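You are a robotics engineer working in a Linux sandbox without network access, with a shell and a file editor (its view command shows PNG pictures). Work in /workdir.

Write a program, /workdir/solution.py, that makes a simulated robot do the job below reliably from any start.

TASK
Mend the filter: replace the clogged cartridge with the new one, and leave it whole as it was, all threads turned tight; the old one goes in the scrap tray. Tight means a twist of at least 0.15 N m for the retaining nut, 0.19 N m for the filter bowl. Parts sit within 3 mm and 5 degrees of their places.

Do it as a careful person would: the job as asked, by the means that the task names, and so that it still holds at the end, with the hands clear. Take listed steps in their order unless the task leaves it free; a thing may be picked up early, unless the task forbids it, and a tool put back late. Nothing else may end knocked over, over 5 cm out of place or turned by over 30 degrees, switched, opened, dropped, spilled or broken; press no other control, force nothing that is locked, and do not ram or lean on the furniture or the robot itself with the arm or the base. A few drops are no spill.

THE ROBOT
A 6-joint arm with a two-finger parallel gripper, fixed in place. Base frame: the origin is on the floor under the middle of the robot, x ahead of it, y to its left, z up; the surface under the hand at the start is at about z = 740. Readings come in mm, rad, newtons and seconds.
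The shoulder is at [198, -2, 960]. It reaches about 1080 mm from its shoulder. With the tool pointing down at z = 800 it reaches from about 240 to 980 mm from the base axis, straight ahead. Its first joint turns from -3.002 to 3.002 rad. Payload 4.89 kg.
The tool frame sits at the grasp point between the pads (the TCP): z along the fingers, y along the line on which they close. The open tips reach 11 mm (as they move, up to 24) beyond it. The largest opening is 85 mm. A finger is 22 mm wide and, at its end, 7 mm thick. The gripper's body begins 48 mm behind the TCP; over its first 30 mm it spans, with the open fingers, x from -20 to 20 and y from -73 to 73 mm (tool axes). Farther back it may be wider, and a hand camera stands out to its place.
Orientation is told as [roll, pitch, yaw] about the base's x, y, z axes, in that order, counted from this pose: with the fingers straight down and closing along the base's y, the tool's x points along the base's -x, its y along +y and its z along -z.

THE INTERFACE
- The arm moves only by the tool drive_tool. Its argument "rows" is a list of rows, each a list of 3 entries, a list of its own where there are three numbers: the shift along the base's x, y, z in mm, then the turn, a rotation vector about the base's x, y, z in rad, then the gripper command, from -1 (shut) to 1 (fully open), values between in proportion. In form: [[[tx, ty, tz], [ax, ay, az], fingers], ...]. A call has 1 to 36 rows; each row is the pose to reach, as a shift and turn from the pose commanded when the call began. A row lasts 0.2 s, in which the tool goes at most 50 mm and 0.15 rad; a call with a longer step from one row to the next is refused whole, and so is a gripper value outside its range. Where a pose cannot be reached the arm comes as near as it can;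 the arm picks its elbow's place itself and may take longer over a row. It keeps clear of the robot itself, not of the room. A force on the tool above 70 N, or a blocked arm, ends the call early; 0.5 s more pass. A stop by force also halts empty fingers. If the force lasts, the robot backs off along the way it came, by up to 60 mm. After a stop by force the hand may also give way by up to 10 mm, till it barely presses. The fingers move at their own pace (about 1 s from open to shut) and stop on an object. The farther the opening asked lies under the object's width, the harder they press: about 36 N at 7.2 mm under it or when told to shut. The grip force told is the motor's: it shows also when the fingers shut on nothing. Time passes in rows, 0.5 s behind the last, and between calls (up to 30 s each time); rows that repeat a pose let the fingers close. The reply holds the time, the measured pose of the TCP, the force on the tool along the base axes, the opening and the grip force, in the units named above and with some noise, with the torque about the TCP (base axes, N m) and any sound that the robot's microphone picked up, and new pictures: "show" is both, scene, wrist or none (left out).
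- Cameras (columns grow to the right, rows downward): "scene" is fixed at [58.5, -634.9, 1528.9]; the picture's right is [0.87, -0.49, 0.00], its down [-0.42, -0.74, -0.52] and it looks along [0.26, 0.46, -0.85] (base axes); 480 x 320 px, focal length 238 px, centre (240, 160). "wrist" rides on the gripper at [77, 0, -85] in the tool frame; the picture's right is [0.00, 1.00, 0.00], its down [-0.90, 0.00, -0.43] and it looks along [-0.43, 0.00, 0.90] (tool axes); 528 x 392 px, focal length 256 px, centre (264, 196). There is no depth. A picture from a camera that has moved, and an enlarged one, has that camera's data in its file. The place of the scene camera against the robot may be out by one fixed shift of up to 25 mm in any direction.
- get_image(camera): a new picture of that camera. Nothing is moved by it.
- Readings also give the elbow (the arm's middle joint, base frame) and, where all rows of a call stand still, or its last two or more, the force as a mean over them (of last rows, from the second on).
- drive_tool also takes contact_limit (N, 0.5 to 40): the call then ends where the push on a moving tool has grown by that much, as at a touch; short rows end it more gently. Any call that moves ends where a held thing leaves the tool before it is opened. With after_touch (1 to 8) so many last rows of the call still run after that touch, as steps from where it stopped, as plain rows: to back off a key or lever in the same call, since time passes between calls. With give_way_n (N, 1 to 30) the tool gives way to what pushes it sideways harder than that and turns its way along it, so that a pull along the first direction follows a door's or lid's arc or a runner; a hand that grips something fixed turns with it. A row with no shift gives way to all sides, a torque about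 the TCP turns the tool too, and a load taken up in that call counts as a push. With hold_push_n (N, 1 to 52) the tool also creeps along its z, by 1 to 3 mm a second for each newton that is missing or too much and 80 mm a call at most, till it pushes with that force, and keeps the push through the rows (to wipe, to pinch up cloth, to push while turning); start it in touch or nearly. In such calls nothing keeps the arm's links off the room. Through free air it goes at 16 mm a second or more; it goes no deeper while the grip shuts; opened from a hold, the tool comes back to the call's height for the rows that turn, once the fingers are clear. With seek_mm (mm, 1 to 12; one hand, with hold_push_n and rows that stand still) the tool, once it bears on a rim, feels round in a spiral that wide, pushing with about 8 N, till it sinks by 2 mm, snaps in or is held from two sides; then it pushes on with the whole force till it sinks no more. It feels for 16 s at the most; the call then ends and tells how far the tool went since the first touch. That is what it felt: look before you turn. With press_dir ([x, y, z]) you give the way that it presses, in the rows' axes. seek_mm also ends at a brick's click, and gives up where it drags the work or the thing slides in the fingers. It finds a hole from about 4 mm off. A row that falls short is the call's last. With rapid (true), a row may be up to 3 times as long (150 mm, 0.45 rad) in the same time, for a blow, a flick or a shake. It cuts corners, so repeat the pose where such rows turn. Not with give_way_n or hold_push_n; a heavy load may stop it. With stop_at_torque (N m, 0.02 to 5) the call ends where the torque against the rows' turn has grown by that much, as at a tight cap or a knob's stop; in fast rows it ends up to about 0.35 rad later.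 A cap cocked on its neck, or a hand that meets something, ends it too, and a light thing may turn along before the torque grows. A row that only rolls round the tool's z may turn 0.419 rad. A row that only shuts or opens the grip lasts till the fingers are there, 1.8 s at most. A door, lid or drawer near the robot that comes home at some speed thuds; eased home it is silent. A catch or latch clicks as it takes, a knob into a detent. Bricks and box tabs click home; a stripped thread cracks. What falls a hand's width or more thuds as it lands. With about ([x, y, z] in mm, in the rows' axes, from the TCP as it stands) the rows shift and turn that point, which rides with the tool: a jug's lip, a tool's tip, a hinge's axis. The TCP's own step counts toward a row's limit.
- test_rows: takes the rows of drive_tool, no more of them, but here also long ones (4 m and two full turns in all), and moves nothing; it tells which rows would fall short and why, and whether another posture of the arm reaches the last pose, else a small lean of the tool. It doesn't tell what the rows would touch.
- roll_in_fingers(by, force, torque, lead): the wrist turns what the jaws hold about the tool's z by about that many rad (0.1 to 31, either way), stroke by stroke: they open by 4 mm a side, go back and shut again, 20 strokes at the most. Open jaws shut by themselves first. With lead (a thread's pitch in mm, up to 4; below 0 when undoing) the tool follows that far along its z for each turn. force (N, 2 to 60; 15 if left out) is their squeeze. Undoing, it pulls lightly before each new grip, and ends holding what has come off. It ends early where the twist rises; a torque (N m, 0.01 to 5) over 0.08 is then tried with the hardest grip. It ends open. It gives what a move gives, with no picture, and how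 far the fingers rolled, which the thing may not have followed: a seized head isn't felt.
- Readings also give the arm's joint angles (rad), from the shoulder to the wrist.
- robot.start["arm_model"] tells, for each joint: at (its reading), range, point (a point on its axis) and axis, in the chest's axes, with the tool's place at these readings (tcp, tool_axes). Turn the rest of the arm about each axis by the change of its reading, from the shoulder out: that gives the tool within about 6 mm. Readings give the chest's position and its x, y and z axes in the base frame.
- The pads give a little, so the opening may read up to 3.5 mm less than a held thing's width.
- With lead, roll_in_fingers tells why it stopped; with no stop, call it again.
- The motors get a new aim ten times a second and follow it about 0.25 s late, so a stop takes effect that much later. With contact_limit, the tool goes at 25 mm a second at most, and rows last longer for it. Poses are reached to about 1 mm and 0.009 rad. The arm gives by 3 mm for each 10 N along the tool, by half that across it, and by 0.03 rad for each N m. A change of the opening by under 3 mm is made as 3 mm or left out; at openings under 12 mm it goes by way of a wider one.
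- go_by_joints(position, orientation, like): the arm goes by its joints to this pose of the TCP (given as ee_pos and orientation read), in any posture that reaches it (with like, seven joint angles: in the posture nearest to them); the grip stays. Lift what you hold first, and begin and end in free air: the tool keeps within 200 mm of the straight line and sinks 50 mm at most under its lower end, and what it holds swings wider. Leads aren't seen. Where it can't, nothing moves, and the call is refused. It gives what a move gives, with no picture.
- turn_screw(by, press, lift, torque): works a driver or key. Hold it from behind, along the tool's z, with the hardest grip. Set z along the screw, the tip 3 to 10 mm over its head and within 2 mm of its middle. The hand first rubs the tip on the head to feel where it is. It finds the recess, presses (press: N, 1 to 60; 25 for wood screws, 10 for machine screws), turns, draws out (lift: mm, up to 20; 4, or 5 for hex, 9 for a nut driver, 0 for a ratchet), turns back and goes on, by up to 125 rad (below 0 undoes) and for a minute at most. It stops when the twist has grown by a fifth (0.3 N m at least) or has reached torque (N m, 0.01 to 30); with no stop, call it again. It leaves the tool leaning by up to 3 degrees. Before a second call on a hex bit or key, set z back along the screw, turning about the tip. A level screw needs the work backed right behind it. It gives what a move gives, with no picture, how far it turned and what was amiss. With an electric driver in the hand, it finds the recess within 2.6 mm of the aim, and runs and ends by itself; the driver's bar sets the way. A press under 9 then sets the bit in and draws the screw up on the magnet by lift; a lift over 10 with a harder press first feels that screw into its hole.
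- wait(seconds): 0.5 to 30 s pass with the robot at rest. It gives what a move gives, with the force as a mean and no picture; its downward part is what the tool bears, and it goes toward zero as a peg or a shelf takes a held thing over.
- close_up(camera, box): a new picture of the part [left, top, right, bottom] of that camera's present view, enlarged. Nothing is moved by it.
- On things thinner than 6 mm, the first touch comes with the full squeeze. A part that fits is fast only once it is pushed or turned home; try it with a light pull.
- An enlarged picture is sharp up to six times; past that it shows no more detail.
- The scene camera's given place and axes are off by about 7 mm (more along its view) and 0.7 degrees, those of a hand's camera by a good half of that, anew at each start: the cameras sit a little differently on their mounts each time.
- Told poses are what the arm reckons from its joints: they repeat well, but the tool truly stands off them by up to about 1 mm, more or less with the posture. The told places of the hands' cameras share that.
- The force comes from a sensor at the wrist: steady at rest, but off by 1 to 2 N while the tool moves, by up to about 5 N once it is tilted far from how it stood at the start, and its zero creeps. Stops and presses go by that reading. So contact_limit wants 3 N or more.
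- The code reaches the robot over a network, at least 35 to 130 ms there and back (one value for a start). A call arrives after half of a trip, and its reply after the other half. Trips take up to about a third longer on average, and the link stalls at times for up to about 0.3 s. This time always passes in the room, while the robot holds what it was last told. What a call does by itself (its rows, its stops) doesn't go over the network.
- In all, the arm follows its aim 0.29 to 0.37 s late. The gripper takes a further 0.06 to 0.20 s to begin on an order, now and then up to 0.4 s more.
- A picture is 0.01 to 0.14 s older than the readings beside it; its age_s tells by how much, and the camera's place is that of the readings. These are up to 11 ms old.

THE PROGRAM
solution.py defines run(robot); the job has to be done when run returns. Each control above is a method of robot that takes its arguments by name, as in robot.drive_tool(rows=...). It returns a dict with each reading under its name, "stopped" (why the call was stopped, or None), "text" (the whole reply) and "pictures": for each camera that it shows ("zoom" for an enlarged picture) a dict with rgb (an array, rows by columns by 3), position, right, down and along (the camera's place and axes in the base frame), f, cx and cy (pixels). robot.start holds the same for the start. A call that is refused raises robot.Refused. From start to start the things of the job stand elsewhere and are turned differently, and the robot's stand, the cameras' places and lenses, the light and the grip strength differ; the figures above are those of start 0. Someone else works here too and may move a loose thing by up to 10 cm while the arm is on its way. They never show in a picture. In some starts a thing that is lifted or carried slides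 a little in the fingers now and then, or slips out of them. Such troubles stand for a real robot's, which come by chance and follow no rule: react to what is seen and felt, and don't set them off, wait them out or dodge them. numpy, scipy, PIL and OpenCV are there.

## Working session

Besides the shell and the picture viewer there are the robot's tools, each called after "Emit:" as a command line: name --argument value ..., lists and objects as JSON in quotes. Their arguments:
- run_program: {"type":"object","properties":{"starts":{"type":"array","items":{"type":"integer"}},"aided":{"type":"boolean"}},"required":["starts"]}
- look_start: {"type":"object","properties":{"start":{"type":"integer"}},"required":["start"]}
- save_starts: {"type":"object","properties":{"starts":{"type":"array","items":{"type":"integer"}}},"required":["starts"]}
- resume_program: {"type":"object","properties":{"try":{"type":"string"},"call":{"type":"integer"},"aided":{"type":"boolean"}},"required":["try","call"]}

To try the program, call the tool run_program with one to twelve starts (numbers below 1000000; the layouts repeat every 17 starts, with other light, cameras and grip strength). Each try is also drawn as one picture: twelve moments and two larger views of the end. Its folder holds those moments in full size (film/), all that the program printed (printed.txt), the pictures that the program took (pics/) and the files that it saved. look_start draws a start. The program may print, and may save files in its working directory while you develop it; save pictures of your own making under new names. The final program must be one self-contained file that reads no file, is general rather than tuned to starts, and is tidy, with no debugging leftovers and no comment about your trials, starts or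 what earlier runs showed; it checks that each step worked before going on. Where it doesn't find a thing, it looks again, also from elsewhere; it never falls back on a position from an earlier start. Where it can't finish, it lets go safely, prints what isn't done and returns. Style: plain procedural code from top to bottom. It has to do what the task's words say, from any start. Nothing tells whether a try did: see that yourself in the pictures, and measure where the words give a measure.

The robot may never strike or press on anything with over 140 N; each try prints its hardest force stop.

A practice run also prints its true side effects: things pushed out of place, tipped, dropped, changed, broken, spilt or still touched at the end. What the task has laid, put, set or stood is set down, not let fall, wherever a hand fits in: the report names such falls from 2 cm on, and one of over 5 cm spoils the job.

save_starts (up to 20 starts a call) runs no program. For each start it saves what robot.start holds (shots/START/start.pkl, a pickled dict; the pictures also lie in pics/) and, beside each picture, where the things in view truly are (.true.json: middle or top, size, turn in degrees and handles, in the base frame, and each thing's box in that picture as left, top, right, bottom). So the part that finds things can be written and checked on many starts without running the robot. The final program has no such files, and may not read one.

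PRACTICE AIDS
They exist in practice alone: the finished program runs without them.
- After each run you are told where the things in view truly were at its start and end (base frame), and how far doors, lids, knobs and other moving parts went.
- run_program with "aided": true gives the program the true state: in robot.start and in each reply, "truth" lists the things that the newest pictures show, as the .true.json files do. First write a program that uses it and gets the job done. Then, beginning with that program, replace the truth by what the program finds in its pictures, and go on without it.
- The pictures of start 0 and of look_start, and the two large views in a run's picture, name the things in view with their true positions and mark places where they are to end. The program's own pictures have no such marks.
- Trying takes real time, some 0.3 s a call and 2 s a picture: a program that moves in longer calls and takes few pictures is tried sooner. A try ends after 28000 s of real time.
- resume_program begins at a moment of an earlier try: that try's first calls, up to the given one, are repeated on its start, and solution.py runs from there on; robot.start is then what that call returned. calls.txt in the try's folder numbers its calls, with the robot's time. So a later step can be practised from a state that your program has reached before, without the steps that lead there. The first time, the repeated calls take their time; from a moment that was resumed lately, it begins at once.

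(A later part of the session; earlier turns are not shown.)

```bash
cd /workdir/dev; ls; cat build.sh; wc -l src/*.py; sed -n 1,420p src/main.py
```

```text
base.py
build.sh
ed.py
eye.py
fix010.pkl
mont.py
src
stat.py
t_bare.py
t_bowl.py
t_cal.py
t_col.py
t_col2.py
t_dim.py
t_h.py
t_hand.py
t_map.py
t_multi.py
t_near.py
t_nut.py
t_on.py
t_pat.py
t_plain.py
t_rest.py
t_rough.py
t_see.py
t_turn.py
t_zoom.py
util.py
vis.py
#!/bin/bash
cd /workdir/dev/src
if [ "$1" = clean ]; then cp main.py /workdir/solution.py; else cat main.py devtail.py $@ > /workdir/solution.py; fi
python3 -c "import ast;ast.parse(open('/workdir/solution.py').read())" && wc -l /workdir/solution.py
    71 src/devtail.py
  1204 src/main.py
   922 src/main_v1.py
  1094 src/main_v2.py
    31 src/x_capture.py
     7 src/x_drop.py
    22 src/x_fault.py
    52 src/x_resume.py
     8 src/x_short.py
  3411 total
"""Mends the air filter: strips it down, swaps the cartridge and builds it up again.

Lengths are in mm and angles in rad. A tool pose is [x, y, z, yaw, tilt]. Every part is round, so
its pose is its foot and its axis. Heights on the filter are counted from the table top.
"""
from contextlib import suppress

import cv2
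import numpy as np
from scipy.linalg import null_space
from scipy.ndimage import distance_transform_edt, map_coordinates
from scipy.optimize import least_squares, minimize
from scipy.spatial.transform import Rotation

UP = np.array([0.0, 0.0, 1.0])
FINGERS_DOWN = np.diag([-1.0, 1.0, -1.0])
ROUGH_TABLE = 740.0
SURVEY_HEIGHT, CLEAR_HEIGHT = 360.0, 135.0
TIP_REACH = 23.2
CELL, WORK_REACH, MAP_REACH = 5.0, 480.0, 720.0

# drums: (radius, from, to) along the axis; rims: (radius, height) of holes and other sharp circles;
# rests: slants of the axis (degrees) at which the part can rest; mark: height of the coloured spot;
# seat: height of the foot on the filter; grip: TCP above the foot; thread: how far the part screws down;
# tight: the twist to check for, and the twist to end with.
CARTRIDGE = dict(height=34, radius=13.3, width=26.5, mark=17, seat=67, grip=38, thread=0,
                 drums=[(13.3, 0, 34)], rims=[(8.4, 0), (8.4, 34)], rests=(0, 90))
PARTS = {
    "guard": dict(height=92, radius=25.5, width=51, mark=46, seat=50, grip=75, thread=0,
                  drums=[(25.5, 0, 92)], rims=[(23.5, 0), (7.5, 92)], rests=(0, 90, 180)),
    "bowl": dict(height=100, radius=22, width=44, mark=94, seat=50, grip=73, thread=5, pitch=2, tight=(0.33, 0.45),
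                 drums=[(22, 0, 84), (5.4, 88, 96.5)], rims=[(3, 100)], rests=(0, 90)),
    "nut": dict(height=17, radius=11.3, width=22.7, mark=10, seat=112, grip=26.5, thread=6, pitch=1, tight=(0.22, 0.33),
                drums=[(6.5, 0, 5), (11.3, 5, 17)], rims=[(3.1, 0), (3.1, 17)], rests=(0, 42, 90, 180)),
    "baffle": dict(height=11.3, radius=16.5, width=25, mark=6, seat=101, grip=28.5, thread=0,
                   drums=[(16.5, 0, 2.7), (12.5, 2.7, 11.3)], rims=[(3.3, 0), (3.3, 11.3)], rests=(0, 115, 180)),
    "old cartridge": CARTRIDGE,
    "new cartridge": CARTRIDGE,
}
STUD_TOP, BOWL_TOP, TRAY_FLOOR, TRAY_RIM = 123, 150, 4, 24

# Hue (degrees) and its tolerance, range of saturation, range of brightness relative to the surroundings.
COLOURS = {
    "guard": (215, 22, 0.5, 1, 0.15, 99),
    "bowl": (43, 15, 0.35, 1, 0.4, 99),
    "nut": (357, 14, 0.45, 1, 0.3, 99),
    "baffle": (42, 12, 0.55, 1, 0.4, 99),
    "old cartridge": (28, 14, 0.3, 0.58, 0.2, 1.4),
    "new cartridge": (0, 181, 0, 0.25, 1.22, 99),
    "tray": (21, 10, 0.6, 1, 0.6, 99),
}
DARKER_THAN_TRAY = 0.88

arm = {}
world = {}


class Trouble(Exception):
    """A step did not work."""


class OutOfReach(Trouble):
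    """The arm cannot get to a pose."""


# ---------------------------------------------------------------- geometry

def unit(vectors):
    return vectors / np.linalg.norm(vectors, axis=-1, keepdims=True)


def heading(angle):
    return np.array([np.cos(angle), np.sin(angle), 0.0])


def bearing(point):
    return np.arctan2(point[1], point[0])


def wrapped(angle, near=0.0):
    return near + (angle - near + np.pi) % (2 * np.pi) - np.pi


def apart(points, other):
    """Distance seen from above."""
    return np.linalg.norm(np.asarray(points)[..., :2] - np.asarray(other)[..., :2], axis=-1)


def above(point, height):
    """The point that lies this high over the table, straight over or under the given one."""
    return np.array([point[0], point[1], world["table"] + height])


def tool_axes(yaw, tilt):
    return Rotation.from_euler("yz", [tilt, yaw]).as_matrix() @ FINGERS_DOWN


def middle_of(name, foot, axis):
    return foot + axis * PARTS[name]["height"] / 2


def underside(name, foot, axis):
    """How high the lowest point of a part is over the table."""
    slant = np.linalg.norm(axis[:2])
    return min(foot[2] + z * axis[2] - radius * slant for radius, *ends in PARTS[name]["drums"] for z in ends) - world["table"]


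# ---------------------------------------------------------------- moving the arm

def measured():
    """The tool's pose and axes as they were last read."""
    roll, tilt, yaw = arm["reading"]["orientation"]
    pose = np.array([*arm["reading"]["ee_pos"], wrapped(yaw, arm["pose"][3]), tilt])
    return pose, Rotation.from_euler("xyz", [roll, tilt, yaw]).as_matrix() @ FINGERS_DOWN


def step_to(pose):
    """The shift and the turn from the commanded pose to another one."""
    return pose[:3] - arm["pose"][:3], Rotation.from_matrix(tool_axes(*pose[3:]) @ arm["axes"].T).as_rotvec()


def send(steps, **limits):
    """Runs one call of (shift, turn) rows and returns why it stopped, if it did."""
    fingers = float(np.clip(arm["opening"] / 42.5 - 1, -1, 1))
    rows = [[list(map(float, shift)), list(map(float, turn)), fingers] for shift, turn in steps]
    arm["reading"] = arm["robot"].drive_tool(rows=rows, **limits)
    return arm["reading"]["stopped"]


def check_grip():
    name = arm["holds"]
    if name and (arm["reading"]["grip_width"] < arm["width"] - 9 or "left the tool" in (arm["reading"]["stopped"] or "")):
        arm["holds"] = None
        world["lost at"] = measured()[0][:3]
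        raise Trouble(f"the {name} slipped out of the fingers")


def move(place=None, yaw=None, tilt=None, step=35.0, turn=0.13, **limits):
    """Drives the tool along a straight line. Returns whether one of the limits ended the move.

    Rows count from the commanded pose, so arm["pose"] keeps track of that.
    """
    if arm["holds"] not in world["fitted"] and np.abs(measured()[0] - arm["pose"])[:3].max() > 2:
        arm["pose"] = np.array([*measured()[0][:3], *arm["pose"][3:]])
    start = arm["pose"]
    goal = np.array([*(start[:3] if place is None else place),
                     start[3] if yaw is None else yaw, start[4] if tilt is None else tilt])
    count = int(max(np.linalg.norm((goal - start)[:3]) / step, np.abs(goal - start)[3:].sum() / turn)) + 1
    poses = [*np.linspace(start, goal, count + 1)[1:], goal, goal]
    while poses:
        batch, poses = poses[:24], poses[24:]
        stopped = send(map(step_to, batch), **limits)
        arm["pose"], arm["axes"] = batch[-1], tool_axes(*batch[-1][3:])
        if stopped and "row's line" in stopped:
            way = unit((goal - start)[:3] + 1e-9)
            arm["pose"] = np.array([*(start[:3] + way * (way @ (measured()[0] - start)[:3])), *goal[3:]])
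        elif stopped or "out of reach" in arm["reading"]["text"]:
            arm["pose"] = batch[len(batch) // 2]
            arm["pose"], arm["axes"] = measured()
        check_grip()
        if stopped and "left the tool" in stopped:
            return move(goal[:3], *goal[3:], step, turn, **limits)
        if stopped and not limits:
            raise Trouble(f"the arm was stopped ({stopped})")
        if stopped:
            return True
        if np.abs(arm["pose"] - batch[-1])[:3].max() > 8 or np.abs(arm["pose"] - batch[-1])[3:].max() > 0.1:
            raise OutOfReach("the arm cannot reach the place")
    return False


def can_reach(poses):
    rows = [[list(map(float, shift)), list(map(float, turn)), 1.0] for shift, turn in map(step_to, poses)]
    return "short by" not in arm["robot"].test_rows(rows=rows)["text"]


def set_fingers(opening):
    arm["opening"] = opening
    send([(np.zeros(3), np.zeros(3))] * 3)


def close_on(name, foot=None, axis=UP):
    """Grips a part, and notes its pose in the hand. If no pose is given, it stands at its usual depth in the fingers."""
    part = PARTS[name]
    least, most = [part["height"]] * 2 if abs(axis @ arm["axes"][:, 1]) > 0.7 else (part["width"], 2 * part["radius"])
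    set_fingers(0)
    if not least - 4 < arm["reading"]["grip_width"] < most + 4:
        set_fingers(most + 18)
        raise Trouble(f"the fingers did not close on the {name}")
    reach = -part["grip"] * UP if foot is None else foot - arm["pose"][:3]
    arm.update(holds=name, width=arm["reading"]["grip_width"], grasp=np.array([reach, axis]) @ arm["axes"])


def held_pose():
    reach, axis = arm["grasp"] @ arm["axes"].T
    return arm["pose"][:3] + reach, axis


def hang():
    """How far the fingers, or what they hold, reach down under the TCP."""
    return max(arm["pose"][2] - world["table"] - underside(arm["holds"], *held_pose()), 20) if arm["holds"] else 26


def let_go(gap=16):
    arm["holds"] = None
    set_fingers(arm["width"] + gap)


def feel_down(height, force=4, step=2):
    """Lowers the TCP toward this height over the table. Returns the height of a touch, or None."""
    if move(above(arm["pose"], height), step=step, contact_limit=force):
        return arm["pose"][2] - world["table"]
    return None


def seek():
    """Feels round with a light push till the held part drops over what it stands on. Returns the TCP's height then."""
    send([(np.zeros(3), np.zeros(3))] * 3, hold_push_n=8, seek_mm=5)
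    arm["pose"], arm["axes"] = measured()
    check_grip()
    return arm["pose"][2] - world["table"]


def safe_height():
    """The TCP height at which the fingers, and what they hold, pass over the filter and the parts."""
    top = BOWL_TOP if "bowl" in world["fitted"] else STUD_TOP + 6
    return top + 20 + hang()


def rise():
    """Goes up to the safe height. A leaning hand is righted on the way, as soon as it is clear of the parts."""
    if abs(arm["pose"][4]) > 0.05:
        move(above(arm["pose"], max(arm["pose"][2] - world["table"], CLEAR_HEIGHT)), step=15)
        move(tilt=0.0)
    if arm["pose"][2] < world["table"] + safe_height() - 1:
        move(above(arm["pose"], safe_height()), step=15 if arm["holds"] else 35)


def travel(point, yaw=None, height=None):
    """Goes up and across to stand over a point with the fingers down, or as near as the arm reaches at that height."""
    height = safe_height() if height is None else height
    rise()
    point = point * min(1, np.sqrt(995 ** 2 - (height + 140) ** 2) / apart(point, [0, 0]))
    move(above(point, height), bearing(point) if yaw is None else yaw, 0.0, step=25 if arm["holds"] else 40)


# ---------------------------------------------------------------- pictures

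def view_of(picture, correction):
    """A picture with its camera put right by a shift and a turn in the camera's own axes."""
    axes = np.array([picture["right"], picture["down"], picture["along"]], float).T
    return dict(rgb=picture["rgb"], picture=picture, eye=picture["position"] + axes @ correction[:3],
                axes=axes @ Rotation.from_rotvec(correction[3:]).as_matrix(),
                f=picture["f"], centre=np.array([picture["cx"], picture["cy"]]) - 0.5)


def project(view, points):
    local = (points - view["eye"]) @ view["axes"]
    return view["centre"] + view["f"] * local[..., :2] / np.maximum(local[..., 2:], 1)


def unproject(view, pixels, height):
    flat = (np.asarray(pixels, float) - view["centre"]) / view["f"]
    rays = np.insert(flat, 2, 1.0, axis=-1) @ view["axes"].T
    return view["eye"] + rays * (world["table"] + height - view["eye"][2]) / np.minimum(rays[..., 2:], -1e-3)


def sample(image, pixels):
    at = [pixels[..., 1].ravel(), pixels[..., 0].ravel()]
    return map_coordinates(image.astype(np.float32, copy=False), at, order=1).reshape(pixels.shape[:-1])


def look():
    return view_of(arm["robot"].get_image(camera="wrist")["pictures"]["wrist"], world["correction"])


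def look_from(point, height=SURVEY_HEIGHT, yaw=None):
    """A picture from over a point, or from as far as the arm gets on the way there."""
    if not arm["holds"]:
        arm["opening"] = 85
    with suppress(OutOfReach):
        travel(point, yaw, height)
    return look()


def look_closely(point, radius):
    """An enlarged picture of what lies within a radius of a point."""
    pose, axes = measured()
    lens = arm["lens"]
    view = dict(lens, eye=pose[:3] + axes @ lens["eye"], axes=axes @ lens["axes"])
    view["eye"] = view["eye"] + view["axes"] @ world["correction"][:3]
    size = np.array(lens["rgb"].shape[1::-1])
    half = size / size[1] * np.clip(view["f"] * radius / ((point - view["eye"]) @ view["axes"][:, 2]), 34, size[1] / 2)
    centre = np.clip(project(view, point), half, size - half)
    box = [int(round(edge)) for edge in (*(centre - half), *(centre + half))]
    return view_of(arm["robot"].close_up(camera="wrist", box=box)["pictures"]["zoom"], world["correction"])


def covered(view, bodies):
    """Which pixels are covered by convex bodies, each given by points on it."""
    mask = np.zeros(view["rgb"].shape[:2], np.uint8)
    for points in bodies:
        cv2.fillConvexPoly(mask, cv2.convexHull(np.int32(np.clip(project(view, points), -9999, 9999))), 1)
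    return mask > 0


def colour_mask(view, name):
    if "hsv" not in view:
        smooth = cv2.GaussianBlur(view["rgb"].astype(np.float32), (0, 0), 0.7)
        hue, saturation, _ = cv2.split(cv2.cvtColor(smooth / np.float32(world["grey"]), cv2.COLOR_RGB2HSV))
        small = cv2.resize(view["rgb"].max(2), None, fx=64 / view["f"], fy=64 / view["f"], interpolation=cv2.INTER_AREA)
        surroundings = cv2.resize(cv2.medianBlur(small, 21), hue.shape[::-1])
        view["hsv"] = hue, saturation, smooth.max(2) / np.maximum(surroundings, 0.85 * world["grey"].max())
    hue, saturation, value = view["hsv"]
    middle, spread, pale, vivid, dark, bright = COLOURS[name]
    if name == "old cartridge":
        corners = np.array([above(corner, height) for corner in world["tray"] for height in (0, TRAY_RIM + 5)])
        bright = np.where(covered(view, [corners]), DARKER_THAN_TRAY, bright)
    return ((np.abs((hue - middle + 180) % 360 - 180) < spread) & (saturation >= pale) & (saturation <= vivid)
            & (value > dark) & (value < bright))


def blobs(view, name):
    """The convex outlines of the solid patches of a thing's colour, each with its middle and area in pixels."""
    mask = cv2.morphologyEx(colour_mask(view, name).astype(np.uint8), cv2.MORPH_CLOSE, np.ones((3, 3), np.uint8))
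    _, labels, stats, _ = cv2.connectedComponentsWithStats(mask)
    found = []
    for label in np.flatnonzero(stats[1:, cv2.CC_STAT_AREA] > 7) + 1:
        hull = cv2.convexHull(cv2.findNonZero((labels == label).astype(np.uint8))).astype(np.float32)
        pixel, area = middle_and_area(hull)
        if 4 < area < 3 * stats[label, cv2.CC_STAT_AREA]:
            found.append((hull, pixel, area))
    return found


def middle_and_area(hull):
    moments = cv2.moments(hull)
    return np.array([moments["m10"], moments["m01"]]) / max(moments["m00"], 1e-6), moments["m00"]


def outline(part, foot, axis, eye):
    """Points and tangents along those edges of a part that can be seen from the eye."""
    high = (eye - foot) @ axis
    across = eye - foot - high * axis + [1e-6, 2e-6, 3e-6]
    off = np.linalg.norm(across)
    frame = np.array([across / off, np.cross(axis, across / off), axis])
    points, tangents = [], []
    for radius, z in part["rims"] + [(radius, z) for radius, *ends in part["drums"] for z in ends]:
        for angle in np.linspace(0, 2 * np.pi, int(16 + 2.5 * radius), endpoint=False):
            points.append(radius * heading(angle) + z * UP)
            tangents.append(heading(angle + np.pi / 2))
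    for radius, low, top in part["drums"]:
        for z in np.arange(low + 1.5, top - 1, 3) if off > radius else ():
            for side in (-1, 1):
                points.append(radius * heading(side * np.arccos(radius / off)) + z * UP)
                tangents.append(UP)
    points, tangents = np.array(points), np.array(tangents)
    sight = points[:, None] + unit([off, 0, high] - points)[:, None] * np.geomspace(0.7, 90, 24)[:, None]
    seen = np.ones(len(points), bool)
    for radius, low, top in part["drums"]:
        seen &= ~((apart(sight, [0, 0]) < radius - 0.1) & (sight[..., 2] > low + 0.1) & (sight[..., 2] < top - 0.1)).any(1)
    return foot + points[seen] @ frame, tangents[seen] @ frame


def edge_strength(view, blur, pixels, normals):
    if blur not in view:
        image = cv2.GaussianBlur(np.log(view["rgb"].astype(np.float32) + 25), (0, 0), blur) * blur / 8
        dx, dy = cv2.Sobel(image, cv2.CV_32F, 1, 0), cv2.Sobel(image, cv2.CV_32F, 0, 1)
        view[blur] = [(dx * dx).sum(2), (dx * dy).sum(2), (dy * dy).sum(2)]
    xx, xy, yy = (sample(image, pixels) for image in view[blur])
    nx, ny = normals.T
    return np.sqrt(np.maximum(xx * nx * nx + 2 * xy * nx * ny + yy * ny * ny, 0))


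def fit(view, name, foot, axis, shifts, turns=(), blurs=(8, 4, 2, 1)):
    """Moves a part's outline along the given shifts and turns till it lies on the picture's edges.

    Returns the share of the outline that then has an edge under it, the foot and the axis.
    """
    part = PARTS[name]
    shifts = np.reshape(shifts, (-1, 3))
    turns = np.reshape(turns, (-1, 3)) / (part["height"] / 2 + 10)
    count = len(shifts) + len(turns)

    def moved(amounts, points):
        turn = Rotation.from_rotvec(amounts[len(shifts):] @ turns).as_matrix()
        return middle + (points - middle) @ turn.T + amounts[:len(shifts)] @ shifts

    def cost(amounts):
        return -np.sqrt(edge_strength(view, blur, project(view, moved(amounts, points)), normals) + 0.003).mean()

    for blur in blurs:
        middle = foot + axis * part["height"] / 2
        points, tangents = outline(part, foot, axis, view["eye"])
        pixels = project(view, points)
        inside = (pixels > 3).all(1) & (pixels < np.array(view["rgb"].shape[1::-1]) - 4).all(1)
        if inside.mean() < 0.5:
            return 0.0, foot, axis
        normals = unit(project(view, points + 0.1 * tangents) - pixels)[inside, ::-1] * [1, -1]
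        points = points[inside]
        step = blur * np.linalg.norm(middle - view["eye"]) / view["f"]
        simplex = np.vstack([np.zeros(count), step * np.eye(count)])
        best = minimize(cost, simplex[0], method="Nelder-Mead",
                        options=dict(initial_simplex=simplex, xatol=step / 30, fatol=1e-4)).x
        foot, tip = moved(best, np.array([foot, foot + axis]))
        axis = unit(tip - foot)
    across = project(view, moved(best, points)) + np.arange(-8, 9)[:, None, None] * normals
    profile = edge_strength(view, 1, across, normals)
    peak = profile[6:11].max(0)
    return np.mean((peak >= 0.8 * profile.max(0)) & (peak > 2 * np.median(profile, 0))), foot, axis


# ---------------------------------------------------------------- finding the filter

def guard_sightings(view):
    """Places where a blue patch has the shape of the guard on the filter, the best match first."""
    guard = PARTS["guard"]
    level = guard["seat"] + guard["mark"]
    sightings = []
    for hull, pixel, area in blobs(view, "guard"):
```

```bash
cd /workdir/dev; sed -n 420,830p src/main.py
```

```text
    for hull, pixel, area in blobs(view, "guard"):
        seen = unproject(view, pixel, level)
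        foot = above(seen, guard["seat"])
        if not 300 < apart(foot, [0, 0]) < 1050:
            continue
        for _ in range(3):
            model = cv2.convexHull(project(view, outline(guard, foot, UP, view["eye"])[0]).astype(np.float32))
            model_pixel, model_area = middle_and_area(model)
            foot = foot + seen - unproject(view, model_pixel, level)
        shared = cv2.intersectConvexConvex(hull, model)[0]
        sightings.append((shared / (area + model_area - shared), foot))
    return [foot for match, foot in sorted(sightings, key=lambda s: -s[0]) if match > 0.4]


def survey_points(centre):
    ahead, left = heading(bearing(centre)), heading(bearing(centre) + np.pi / 2)
    return [centre + a * ahead + b * left for a, b in ((-220, 140), (-220, -140), (10, -140), (10, 140))]


def swing_to(angle):
    """Takes the hand round the robot in an arc, which keeps the elbow away from the robot's mast."""
    start, radius = bearing(arm["pose"]), max(apart(arm["pose"], [0, 0]), 600)
    for between in np.linspace(start, angle, 1 + int(abs(angle - start) / 0.3))[1:]:
        with suppress(OutOfReach):
            travel(radius * heading(between), height=SURVEY_HEIGHT)


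def survey(guess):
    """Takes pictures from high up round a guess. Returns them if they agree that the guard is there."""
    swing_to(bearing(guess))
    views = [look_from(point, yaw=bearing(guess)) for point in survey_points(guess)]
    feet = [foot for view in views for foot in guard_sightings(view)[:2] if apart(foot, guess) < 130]
    if len(feet) < 2 or np.sum(apart(feet, np.median(feet, 0)) < 20) < 2:
        return None
    world["filter"] = np.median(feet, 0)
    return [view["picture"] for view in views]


def find_filter():
    """Starts from what the first pictures show, and sweeps the hand camera round if that fails."""
    views = [view_of(picture, np.zeros(6)) for picture in arm["robot"].start["pictures"].values()]
    first = bearing(arm["pose"])
    for swing in (0, 0.5, 1.0, 1.5, -0.5, -1.0, -1.5, None):
        for guess in [foot for view in views for foot in guard_sightings(view)[:2]]:
            pictures = survey(guess)
            if pictures:
                return pictures
        if swing is not None:
            angle = np.clip(first - np.sign(first) * swing, -2.6, 2.6)
            swing_to(angle)
            views = [look_from(680 * heading(angle))]
    raise Trouble("the filter was not found")


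def solve_camera(pictures):
    """Finds the camera correction and the filter's axis for which all pictures of the guard agree."""
    guard = PARTS["guard"]
    tops = []
    for picture in pictures:
        view = view_of(picture, world["correction"])
        starts = guard_sightings(view)[:1] + [above(world["filter"], guard["seat"])]
        share, foot, _ = max((fit(view, "guard", foot, UP, np.eye(3), blurs=(16, 8, 4, 2, 1)) for foot in starts),
                             key=lambda result: result[0])
        if share > 0.6:
            tops.append((picture, (foot + guard["height"] * UP - view["eye"]) @ view["axes"]))

    def misfit(unknowns):
        errors = [0.03 * unknowns[2:5], 15 * unknowns[5:]]
        for picture, seen in tops:
            view = view_of(picture, unknowns[2:])
            top = (above(unknowns, guard["seat"] + guard["height"]) - view["eye"]) @ view["axes"]
            errors += [top[:2] * seen[2] / top[2] - seen[:2], [0.2 * (top[2] - seen[2])]]
        return np.concatenate(errors)

    result = least_squares(misfit, [*world["filter"][:2], *world["correction"]])
    if len(tops) < 5 or np.abs(result.fun[6:]).max() > 1.5:
        raise Trouble("the pictures of the guard do not agree")
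    world["filter"], world["correction"] = above(result.x, 0), result.x[2:]


def touch_guard(force):
    """Presses on the guard's top with the fingertips. Returns how far over its proper height it is then felt."""
    level = PARTS["guard"]["seat"] + PARTS["guard"]["height"] + TIP_REACH
    set_fingers(30)
    touch = feel_down(level - 22, force, step=2 if force < 10 else 1)
    if touch is None:
        raise Trouble("the guard is not where it was seen")
    move(above(world["filter"], level + 15))
    return touch - level


def measure_filter():
    """Uses the guard as a gauge for the hand camera, and touches its top to learn the table's height."""
    guard = PARTS["guard"]
    top = guard["seat"] + guard["height"]
    yaw = bearing(world["filter"])
    view = look_from(world["filter"], top + 110)
    for foot in [foot for foot in guard_sightings(view) if apart(foot, world["filter"]) < 50][:1]:
        share, foot, _ = fit(view, "guard", foot, UP, np.eye(3), blurs=(4, 2, 1))
        if share > 0.6:
            world["table"], world["filter"] = foot[2] - guard["seat"], foot
    pictures = []
    for back, left, height, swing in ((0, 0, 105, 0), (0, 0, 50, 0), (0, 0, 50, 1.4), (35, 50, 55, 0), (0, 0, 50, -1.4), (35, -50, 55, 0)):
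        point = world["filter"] - back * heading(yaw) + left * heading(yaw + np.pi / 2)
        move(above(point, top + height), yaw + swing)
        pictures.append(look_closely(above(world["filter"], top - 25), 62)["picture"])
    solve_camera(pictures)
    move(above(world["filter"], top + 55), yaw)
    world["table"] += touch_guard(4)
    solve_camera(pictures)


# ---------------------------------------------------------------- the table and the room for the hand

def bare_table(view):
    """Which pixels show nothing but the table top."""
    logs = np.log((cv2.GaussianBlur(view["rgb"].astype(np.float32), (0, 0), 1.2) + 5) / np.float32(world["grey"] + 5))
    light = logs.mean(2)
    slope = np.hypot(cv2.Sobel(light, cv2.CV_32F, 1, 0), cv2.Sobel(light, cv2.CV_32F, 0, 1)) / 8
    plain = ((np.abs(logs[..., 0] - logs[..., 2]) < 0.08) & (np.abs(logs[..., 1] - light) < 0.035)
             & (np.abs(light + 0.1) < 0.5) & (slope < 0.025))
    return cv2.morphologyEx(plain.astype(np.uint8), cv2.MORPH_OPEN, np.ones((7, 7), np.uint8))


def see_tray(view):
    """Notes the tray's corners if the view shows the whole of it."""
    for hull, _, _ in sorted(blobs(view, "tray"), key=lambda blob: -blob[2])[:2]:
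        box = cv2.minAreaRect(unproject(view, hull[:, 0], 22)[:, :2].astype(np.float32))
        if np.abs(np.sort(box[1]) - [100, 130]).max() < 14 and apart(box[0], world["filter"]) < WORK_REACH + 100:
            world["tray"] = cv2.boxPoints(box)
            return True
    return False


def map_table(pictures):
    """Learns the table's colour, and where the tray, the new cartridge and all other things are."""
    views = [view_of(picture, world["correction"]) for picture in pictures]
    line = np.arange(-MAP_REACH, MAP_REACH + 1, CELL)
    cells = np.dstack([*np.meshgrid(line, line), np.zeros((len(line),) * 2)]) + above(world["filter"], 0)
    near = cells[(apart(cells, world["filter"]) < 250) & (apart(cells, [0, 0]) < apart(world["filter"], [0, 0]))]
    colours = np.vstack([np.transpose([sample(view["rgb"][..., c], project(view, near)) for c in range(3)]) for view in views])
    colours = colours[colours.min(1) > 0]
    tints = colours / colours.mean(1, keepdims=True)
    world["grey"] = np.median(tints, 0) * np.median(colours.mean(1))
    bare = np.any([sample(bare_table(view), project(view, cells)) > 0.9 for view in views], 0)
    clutter = cv2.morphologyEx(bare.astype(np.uint8), cv2.MORPH_OPEN, np.ones((7, 7), np.uint8)) == 0
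    clutter &= apart(cells, world["filter"]) > 105
    if any(see_tray(view) for view in views):
        clutter &= apart(cells, world["tray"].mean(0)) > 110
    clutter = cv2.morphologyEx(clutter.astype(np.uint8), cv2.MORPH_OPEN, np.ones((15, 15), np.uint8))
    world.update(cells=cells, clutter=distance_transform_edt(clutter) * CELL)
    find("new cartridge", views)
    if "tray" not in world:
        find_tray()


def in_reach(point):
    """Whether the arm gets to a point from the filter without passing over unknown things."""
    line = np.linspace(world["filter"][:2], point[:2], 60)
    depth = sample(world["clutter"], (line - world["cells"][0, 0, :2]) / CELL)
    return 330 < apart(point, [0, 0]) < 990 and apart(point, world["filter"]) < WORK_REACH and depth.max() < 20


def obstacles(but=None):
    """What the hand has to keep clear of, as upright cylinders: x, y, radius and height.

    The bare table is taken to end in an edge toward the robot, and in tall things behind the filter.
    """
    x, y, _ = world["filter"]
    stack = (26, BOWL_TOP) if "bowl" in world["fitted"] else (17, STUD_TOP + 6)
    found = [(x, y, 72, 8), (x, y, 42, 52), (x, y, *stack)]
    for name, (foot, axis) in world["loose"].items():
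        part = PARTS[name]
        if name != but and abs(axis[2]) > 0.7:
            found.append((*foot[:2], part["radius"], part["height"]))
        elif name != but:
            found += [(*(foot + axis * part["height"] * k)[:2], part["radius"], 2 * part["radius"]) for k in (0.1, 0.5, 0.9)]
    for corner, following in zip(world["tray"], np.roll(world["tray"], 1, 0)):
        found += [(*point, 3, TRAY_RIM) for point in np.linspace(corner, following, 14)]
    border = world["cells"][(world["clutter"] > 0) & (world["clutter"] < 1.2 * CELL)][::3]
    behind = (border - world["filter"]) @ heading(bearing(world["filter"])) > -120
    return np.array(found + [(*point[:2], 0, 265 if tall else -40) for point, tall in zip(border, behind)])


def hand_room(pose, opening, things):
    """The least gap between the obstacles and the hand, the wrist and the camera's line of sight, all taken as balls."""
    half = opening / 2
    balls = [(0, 0, -242, 60), (77, 0, -92, 24), (45, 0, -100, 20), (0, 0, -70, 24), (55, 0, -55, 8), (38, 0, -32, 8)]
    balls += [(0, 0, z, 47) for z in (-110, -140, -170, -200)]
    for side in (-1, 1):
        balls += [(x, side * (half + 4), z, 5) for x in (-7, 7) for z in (18, 5, -10)]
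        balls += [(0, side * (half + 12), -22, 13), (0, side * (half + 18), -42, 15), (0, side * (half / 2 + 32), -65, 21)]
    balls = np.array(balls, float)
    centres = pose[:3] + balls[:, :3] @ tool_axes(*pose[3:]).T
    forearm = bearing(centres[0]) - 0.25
    wrist = centres[0] - 100 * heading(forearm)
    centres = np.vstack([centres, wrist, wrist - 127 * heading(forearm + np.pi / 2)])
    beside = np.maximum(apart(centres[:, None], things) - things[:, 2], 0)
    over = np.maximum(centres[:, 2:] - world["table"] - things[:, 3], 0)
    return (np.hypot(beside, over).min(1) - [*balls[:, 3], 60, 60]).min()


def best_way(ways, name):
    """Of several (place, yaw, opening, drawback), the one with room for the hand and about the usual yaw.

    Returns the room, the place, the yaw and the opening.
    """
    things = obstacles(name)
    rooms = [hand_room(np.array([*place, yaw, 0]), opening, things) for place, yaw, opening, _ in ways]
    best = np.argmax([min(room, 22) + 2 * min(room, 4) - 2 * abs(yaw - bearing(place)) - drawback
                      for room, (place, yaw, _, drawback) in zip(rooms, ways)])
    return rooms[best], *ways[best][:3]


def any_yaw(place, opening):
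    return [(place, bearing(place) + swing, opening, 0) for swing in np.arange(-2.6, 2.3, 0.2)]


def reachable_yaw(yaw, point):
    usual = bearing(point) - 0.2
    return np.clip(wrapped(yaw, usual), usual - 2.7, usual + 2.7)


def free_spots(name):
    """Spots for a part on the table, the best first: close to the filter, with room all round."""
    spots = world["cells"][::4, ::4].reshape(-1, 3)
    radius = apart(spots, [0, 0])
    spots = spots[(radius > 450) & (radius < 860) & (apart(spots, world["tray"].mean(0)) > 100)
                  & (apart(spots, world["filter"]) < WORK_REACH)]
    things = obstacles(name)
    wanted = np.select([things[:, 3] > 200, things[:, 3] > 60], [140, 90], 65)
    lack = np.maximum(wanted - apart(spots[:, None], things) + things[:, 2], 0).max(1)
    cost = apart(spots, world["filter"]) + 0.3 * apart(spots, [0, 0]) + 6 * lack
    return [spot for spot in spots[np.argsort(cost)[:400]] if in_reach(spot)]


def leans(name):
    """How far the hand leans when it grips a part to turn it over, and when it sets it down."""
    return (-0.78, 1.27) if name == "baffle" else (-np.pi / 6, np.pi / 3)


def turning_place(name):
    """A spot and a yaw at which the hand has room to lean far over to either side."""
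    things = obstacles(name)
    first, last = leans(name)
    choices = []
    for spot in world["cells"][::7, ::7].reshape(-1, 3):
        if not (480 < apart(spot, [0, 0]) < 900 and in_reach(spot) and (apart(things, spot) - things[:, 2]).min() > 70):
            continue
        for yaw in bearing(spot) - 0.25 + np.array([-1.8, -1.15, -0.5, 0.5, 1.15, 1.8]):
            if apart(spot + 240 * heading(yaw), [0, 0]) < 990:
                poses = [np.array([*above(spot + 20 * tilt * heading(yaw), 25), yaw, tilt]) for tilt in (first, 0, last / 2, last)]
                room = min(hand_room(pose, 70, things) for pose in [*poses, poses[1] + [0, 0, 0, np.pi, 0]])
                choices.append((0.04 * apart(spot, world["filter"]) - min(room, 40), poses))
    for _, poses in sorted(choices, key=lambda choice: choice[0])[:30]:
        if can_reach([poses[1] + [0, 0, 200, 0, 0], *poses, poses[-1] + [0, 0, CLEAR_HEIGHT, 0, 0]]):
            return poses[1][:3], poses[1][3]
    raise Trouble(f"there is no room to stand the {name} up")


# ---------------------------------------------------------------- finding the parts

def patches(view, name):
    """The pixels at which the view shows a patch of about the part's colour and size."""
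    part = PARTS[name]
    full = 110 if name == "bowl" else 2 * part["radius"] * max(part["height"], 1.5 * part["radius"])
    found = []
    for hull, pixel, area in blobs(view, name):
        point = unproject(view, pixel, part["radius"])
        size = area * ((point - view["eye"]) @ view["axes"][:, 2] / view["f"]) ** 2
        short, long = sorted(cv2.minAreaRect(hull)[1])
        if 0.15 * full < size < 4 * full and long < 4 * short:
            found.append(pixel)
    return found


def colour_match(view, name, foot, axis):
    """How much of a part's coloured shape shows its colour, and how much of the colour there lies beside the shape."""
    drums = PARTS[name]["drums"][name == "bowl":]
    shape = covered(view, [outline(dict(drums=[drum], rims=[]), foot, axis, view["eye"])[0] for drum in drums])
    off = distance_transform_edt(~shape)[colour_mask(view, name)]
    return np.sum(off == 0) / max(shape.sum(), 1), np.sum((off > 3) & (off < 30)) / max(np.sum(off < 30), 1)


def shows_colour(view, name, foot, axis):
    return colour_match(view, name, foot, axis)[0] > 0.15


def trial_poses(view, pixel, name, slants, floors, count):
    """Poses with the part's coloured spot at a pixel: for each slant and each floor height, so many directions."""
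    poses = []
    for slant in slants:
        for angle in np.linspace(0, 2 * np.pi, count if slant % 180 else 1, endpoint=False):
            axis = np.cos(np.radians(slant)) * UP + np.sin(np.radians(slant)) * heading(angle)
            mark = axis * PARTS[name]["mark"]
            high = mark[2] - underside(name, above([0, 0], 0), axis)
            poses += [(unproject(view, pixel, floor + high) - mark, axis) for floor in floors]
    return poses


def resting_pose(wide, pixel, name):
    """Tries each way in which a part can rest with its coloured spot at a pixel. Returns the best, or None.

    It is first taken to stand or lie on the table. If that fits badly, it may rest askew or on something else.
    """
    part = PARTS[name]
    on_end = [slant for slant in part["rests"] if slant % 180 == 0]
    standing = [(foot + shift * unit(wide["axes"][:, 2] * [1, 1, 0]), axis)
                for foot, axis in trial_poses(wide, pixel, name, on_end, [0], 1) for shift in (0, -5, 5)]
    lying = trial_poses(wide, pixel, name, [slant for slant in part["rests"] if slant % 180], [0], max(part["mark"] // 2, 12))
    askew = (trial_poses(wide, pixel, name, on_end, [8, 50, 100], 1)
             + trial_poses(wide, pixel, name, (40, 90, 140)[:len(on_end) + 1], [4, 50], 6))
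    results = []
    for poses, enough in ((standing, 0.76), (lying, 0.62), (askew, 0)):
        if poses is askew:
            askew += [pose for _, pose in results[:4]]
        else:
            ends = np.vstack([[foot, foot + axis * part["height"]] for foot, axis in poses])
            spread = part["height"] / 4 if poses is standing else apart(ends, ends.mean(0)).max()
            view = look_closely(ends.mean(0), spread + part["radius"] + 12)
        blurs = (4, 2, 1) if name == "bowl" and poses is not standing else (16, 8, 4, 2, 1)
        for foot, axis in poses:
            ways = (np.eye(3), null_space([axis]).T) if poses is askew else (np.eye(3)[:2], [UP] * (poses is lying))
            share, foot, axis = fit(view, name, foot, axis, *ways, blurs=blurs)
            filled, spilt = colour_match(view, name, foot, axis)
            if filled > 0.15 and -5 < underside(name, foot, axis) < STUD_TOP + 10:
                results.append((share - spilt - 0.08 * (poses is askew), (foot, axis)))
        results.sort(key=lambda result: -result[0])
        if results and results[0][0] > max(enough, 0.55):
            return results[0][1]
    return None


def examine(name, point):
    """Looks for a part from over a point, and notes how it rests.

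    The ends of a lying tube look alike from above, so it is taken to point the way in which it was laid down.
    """
    part = PARTS[name]
    view = look_from(point, max(safe_height(), part["height"] + 100), bearing(point) + (0, 1.4, -1.4)[world["failures"] % 3])
    pixels = sorted(patches(view, name), key=lambda pixel: apart(unproject(view, pixel, part["mark"]), point))
    for pixel in pixels[:2]:
        pose = resting_pose(view, pixel, name) if apart(unproject(view, pixel, part["mark"]), point) < 70 else None
        if pose and in_reach(middle_of(name, *pose)):
            foot, axis = pose
            tube = len(part["drums"]) == 1 and abs(axis[2]) < 0.5
            if tube and name in world["loose"] and axis @ world["loose"][name][1] < -0.5:
                foot, axis = foot + axis * part["height"], -axis
            world["loose"][name] = foot, axis
            return True
    return False


def overviews(last):
    """Views from high up: first over a place, then all round the filter, from two sides."""
    for swing in (0, 1.2):
        for point in [last] + survey_points(world["filter"]):
            yield look_from(point, yaw=bearing(point) + swing)


def find(name, views=()):
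    """Finds a part on the table, where it was last or elsewhere."""
    last = middle_of(name, *world["loose"][name]) if name in world["loose"] else world["lost at"]
    if name in world["loose"] and examine(name, last):
        return
    for source in (views, overviews(last)):
        for view in source:
            points = [unproject(view, pixel, PARTS[name]["radius"]) for pixel in patches(view, name)]
            points = sorted(filter(in_reach, points), key=lambda point: (apart(point, world["filter"]) < 80, apart(point, last)))
            if any(examine(name, point) for point in points[:3]):
                return
    raise Trouble(f"the {name} is nowhere to be seen")


def find_tray():
    if not any(see_tray(view) for view in overviews(world["tray"].mean(0) if "tray" in world else world["filter"])):
        raise Trouble("the scrap tray is nowhere to be seen")


def height_on_filter(name):
    """Looks at the filter. Returns how far over its seat the part is, or None if it is not on there."""
    part = PARTS[name]
    arm["opening"] = 85
    travel(world["filter"], height=max(safe_height(), part["seat"] + part["height"] + 50))
    seat = above(world["filter"], part["seat"])
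    view = look_closely(seat + UP * 0.6 * part["height"], part["radius"] + part["height"] / 4 + 12)
    share, foot, _ = max((fit(view, name, seat + UP * lift, UP, [UP, view["axes"][:, 0]], blurs=(4, 2, 1))
                          for lift in (0, part["thread"] + 2)), key=lambda result: result[0])
    lift = foot[2] - seat[2]
    there = share > 0.58 and apart(foot, seat) < 3 and -3.5 < lift < part["thread"] + 6
    return lift if there and shows_colour(view, name, foot, UP) else None


def offset_from_grip(name):
    """How far to the side an upright part is seen from its proper place between the fingers; None if it is not seen.

    Where a step has failed a few times already, a part that is not seen is left to the sense of touch.
    """
    part = PARTS[name]
    pose, axes = measured()
    foot = pose[:3] + axes[:, 2] * part["grip"]
    view = look_closely(foot + UP * 0.65 * part["height"], part["radius"] + part["height"] / 5 + 8)
    share, seen, _ = fit(view, name, foot, -axes[:, 2], axes.T[:2], blurs=(16, 8, 4, 2, 1))
    if share > 0.55 or share > 0.35 and shows_colour(view, name, seen, UP):
        return (seen - foot) * [1, 1, 0]
    return np.zeros(3) if world["failures"] > 2 else None


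# ---------------------------------------------------------------- handling parts on the table

def stands_on_table(name):
```

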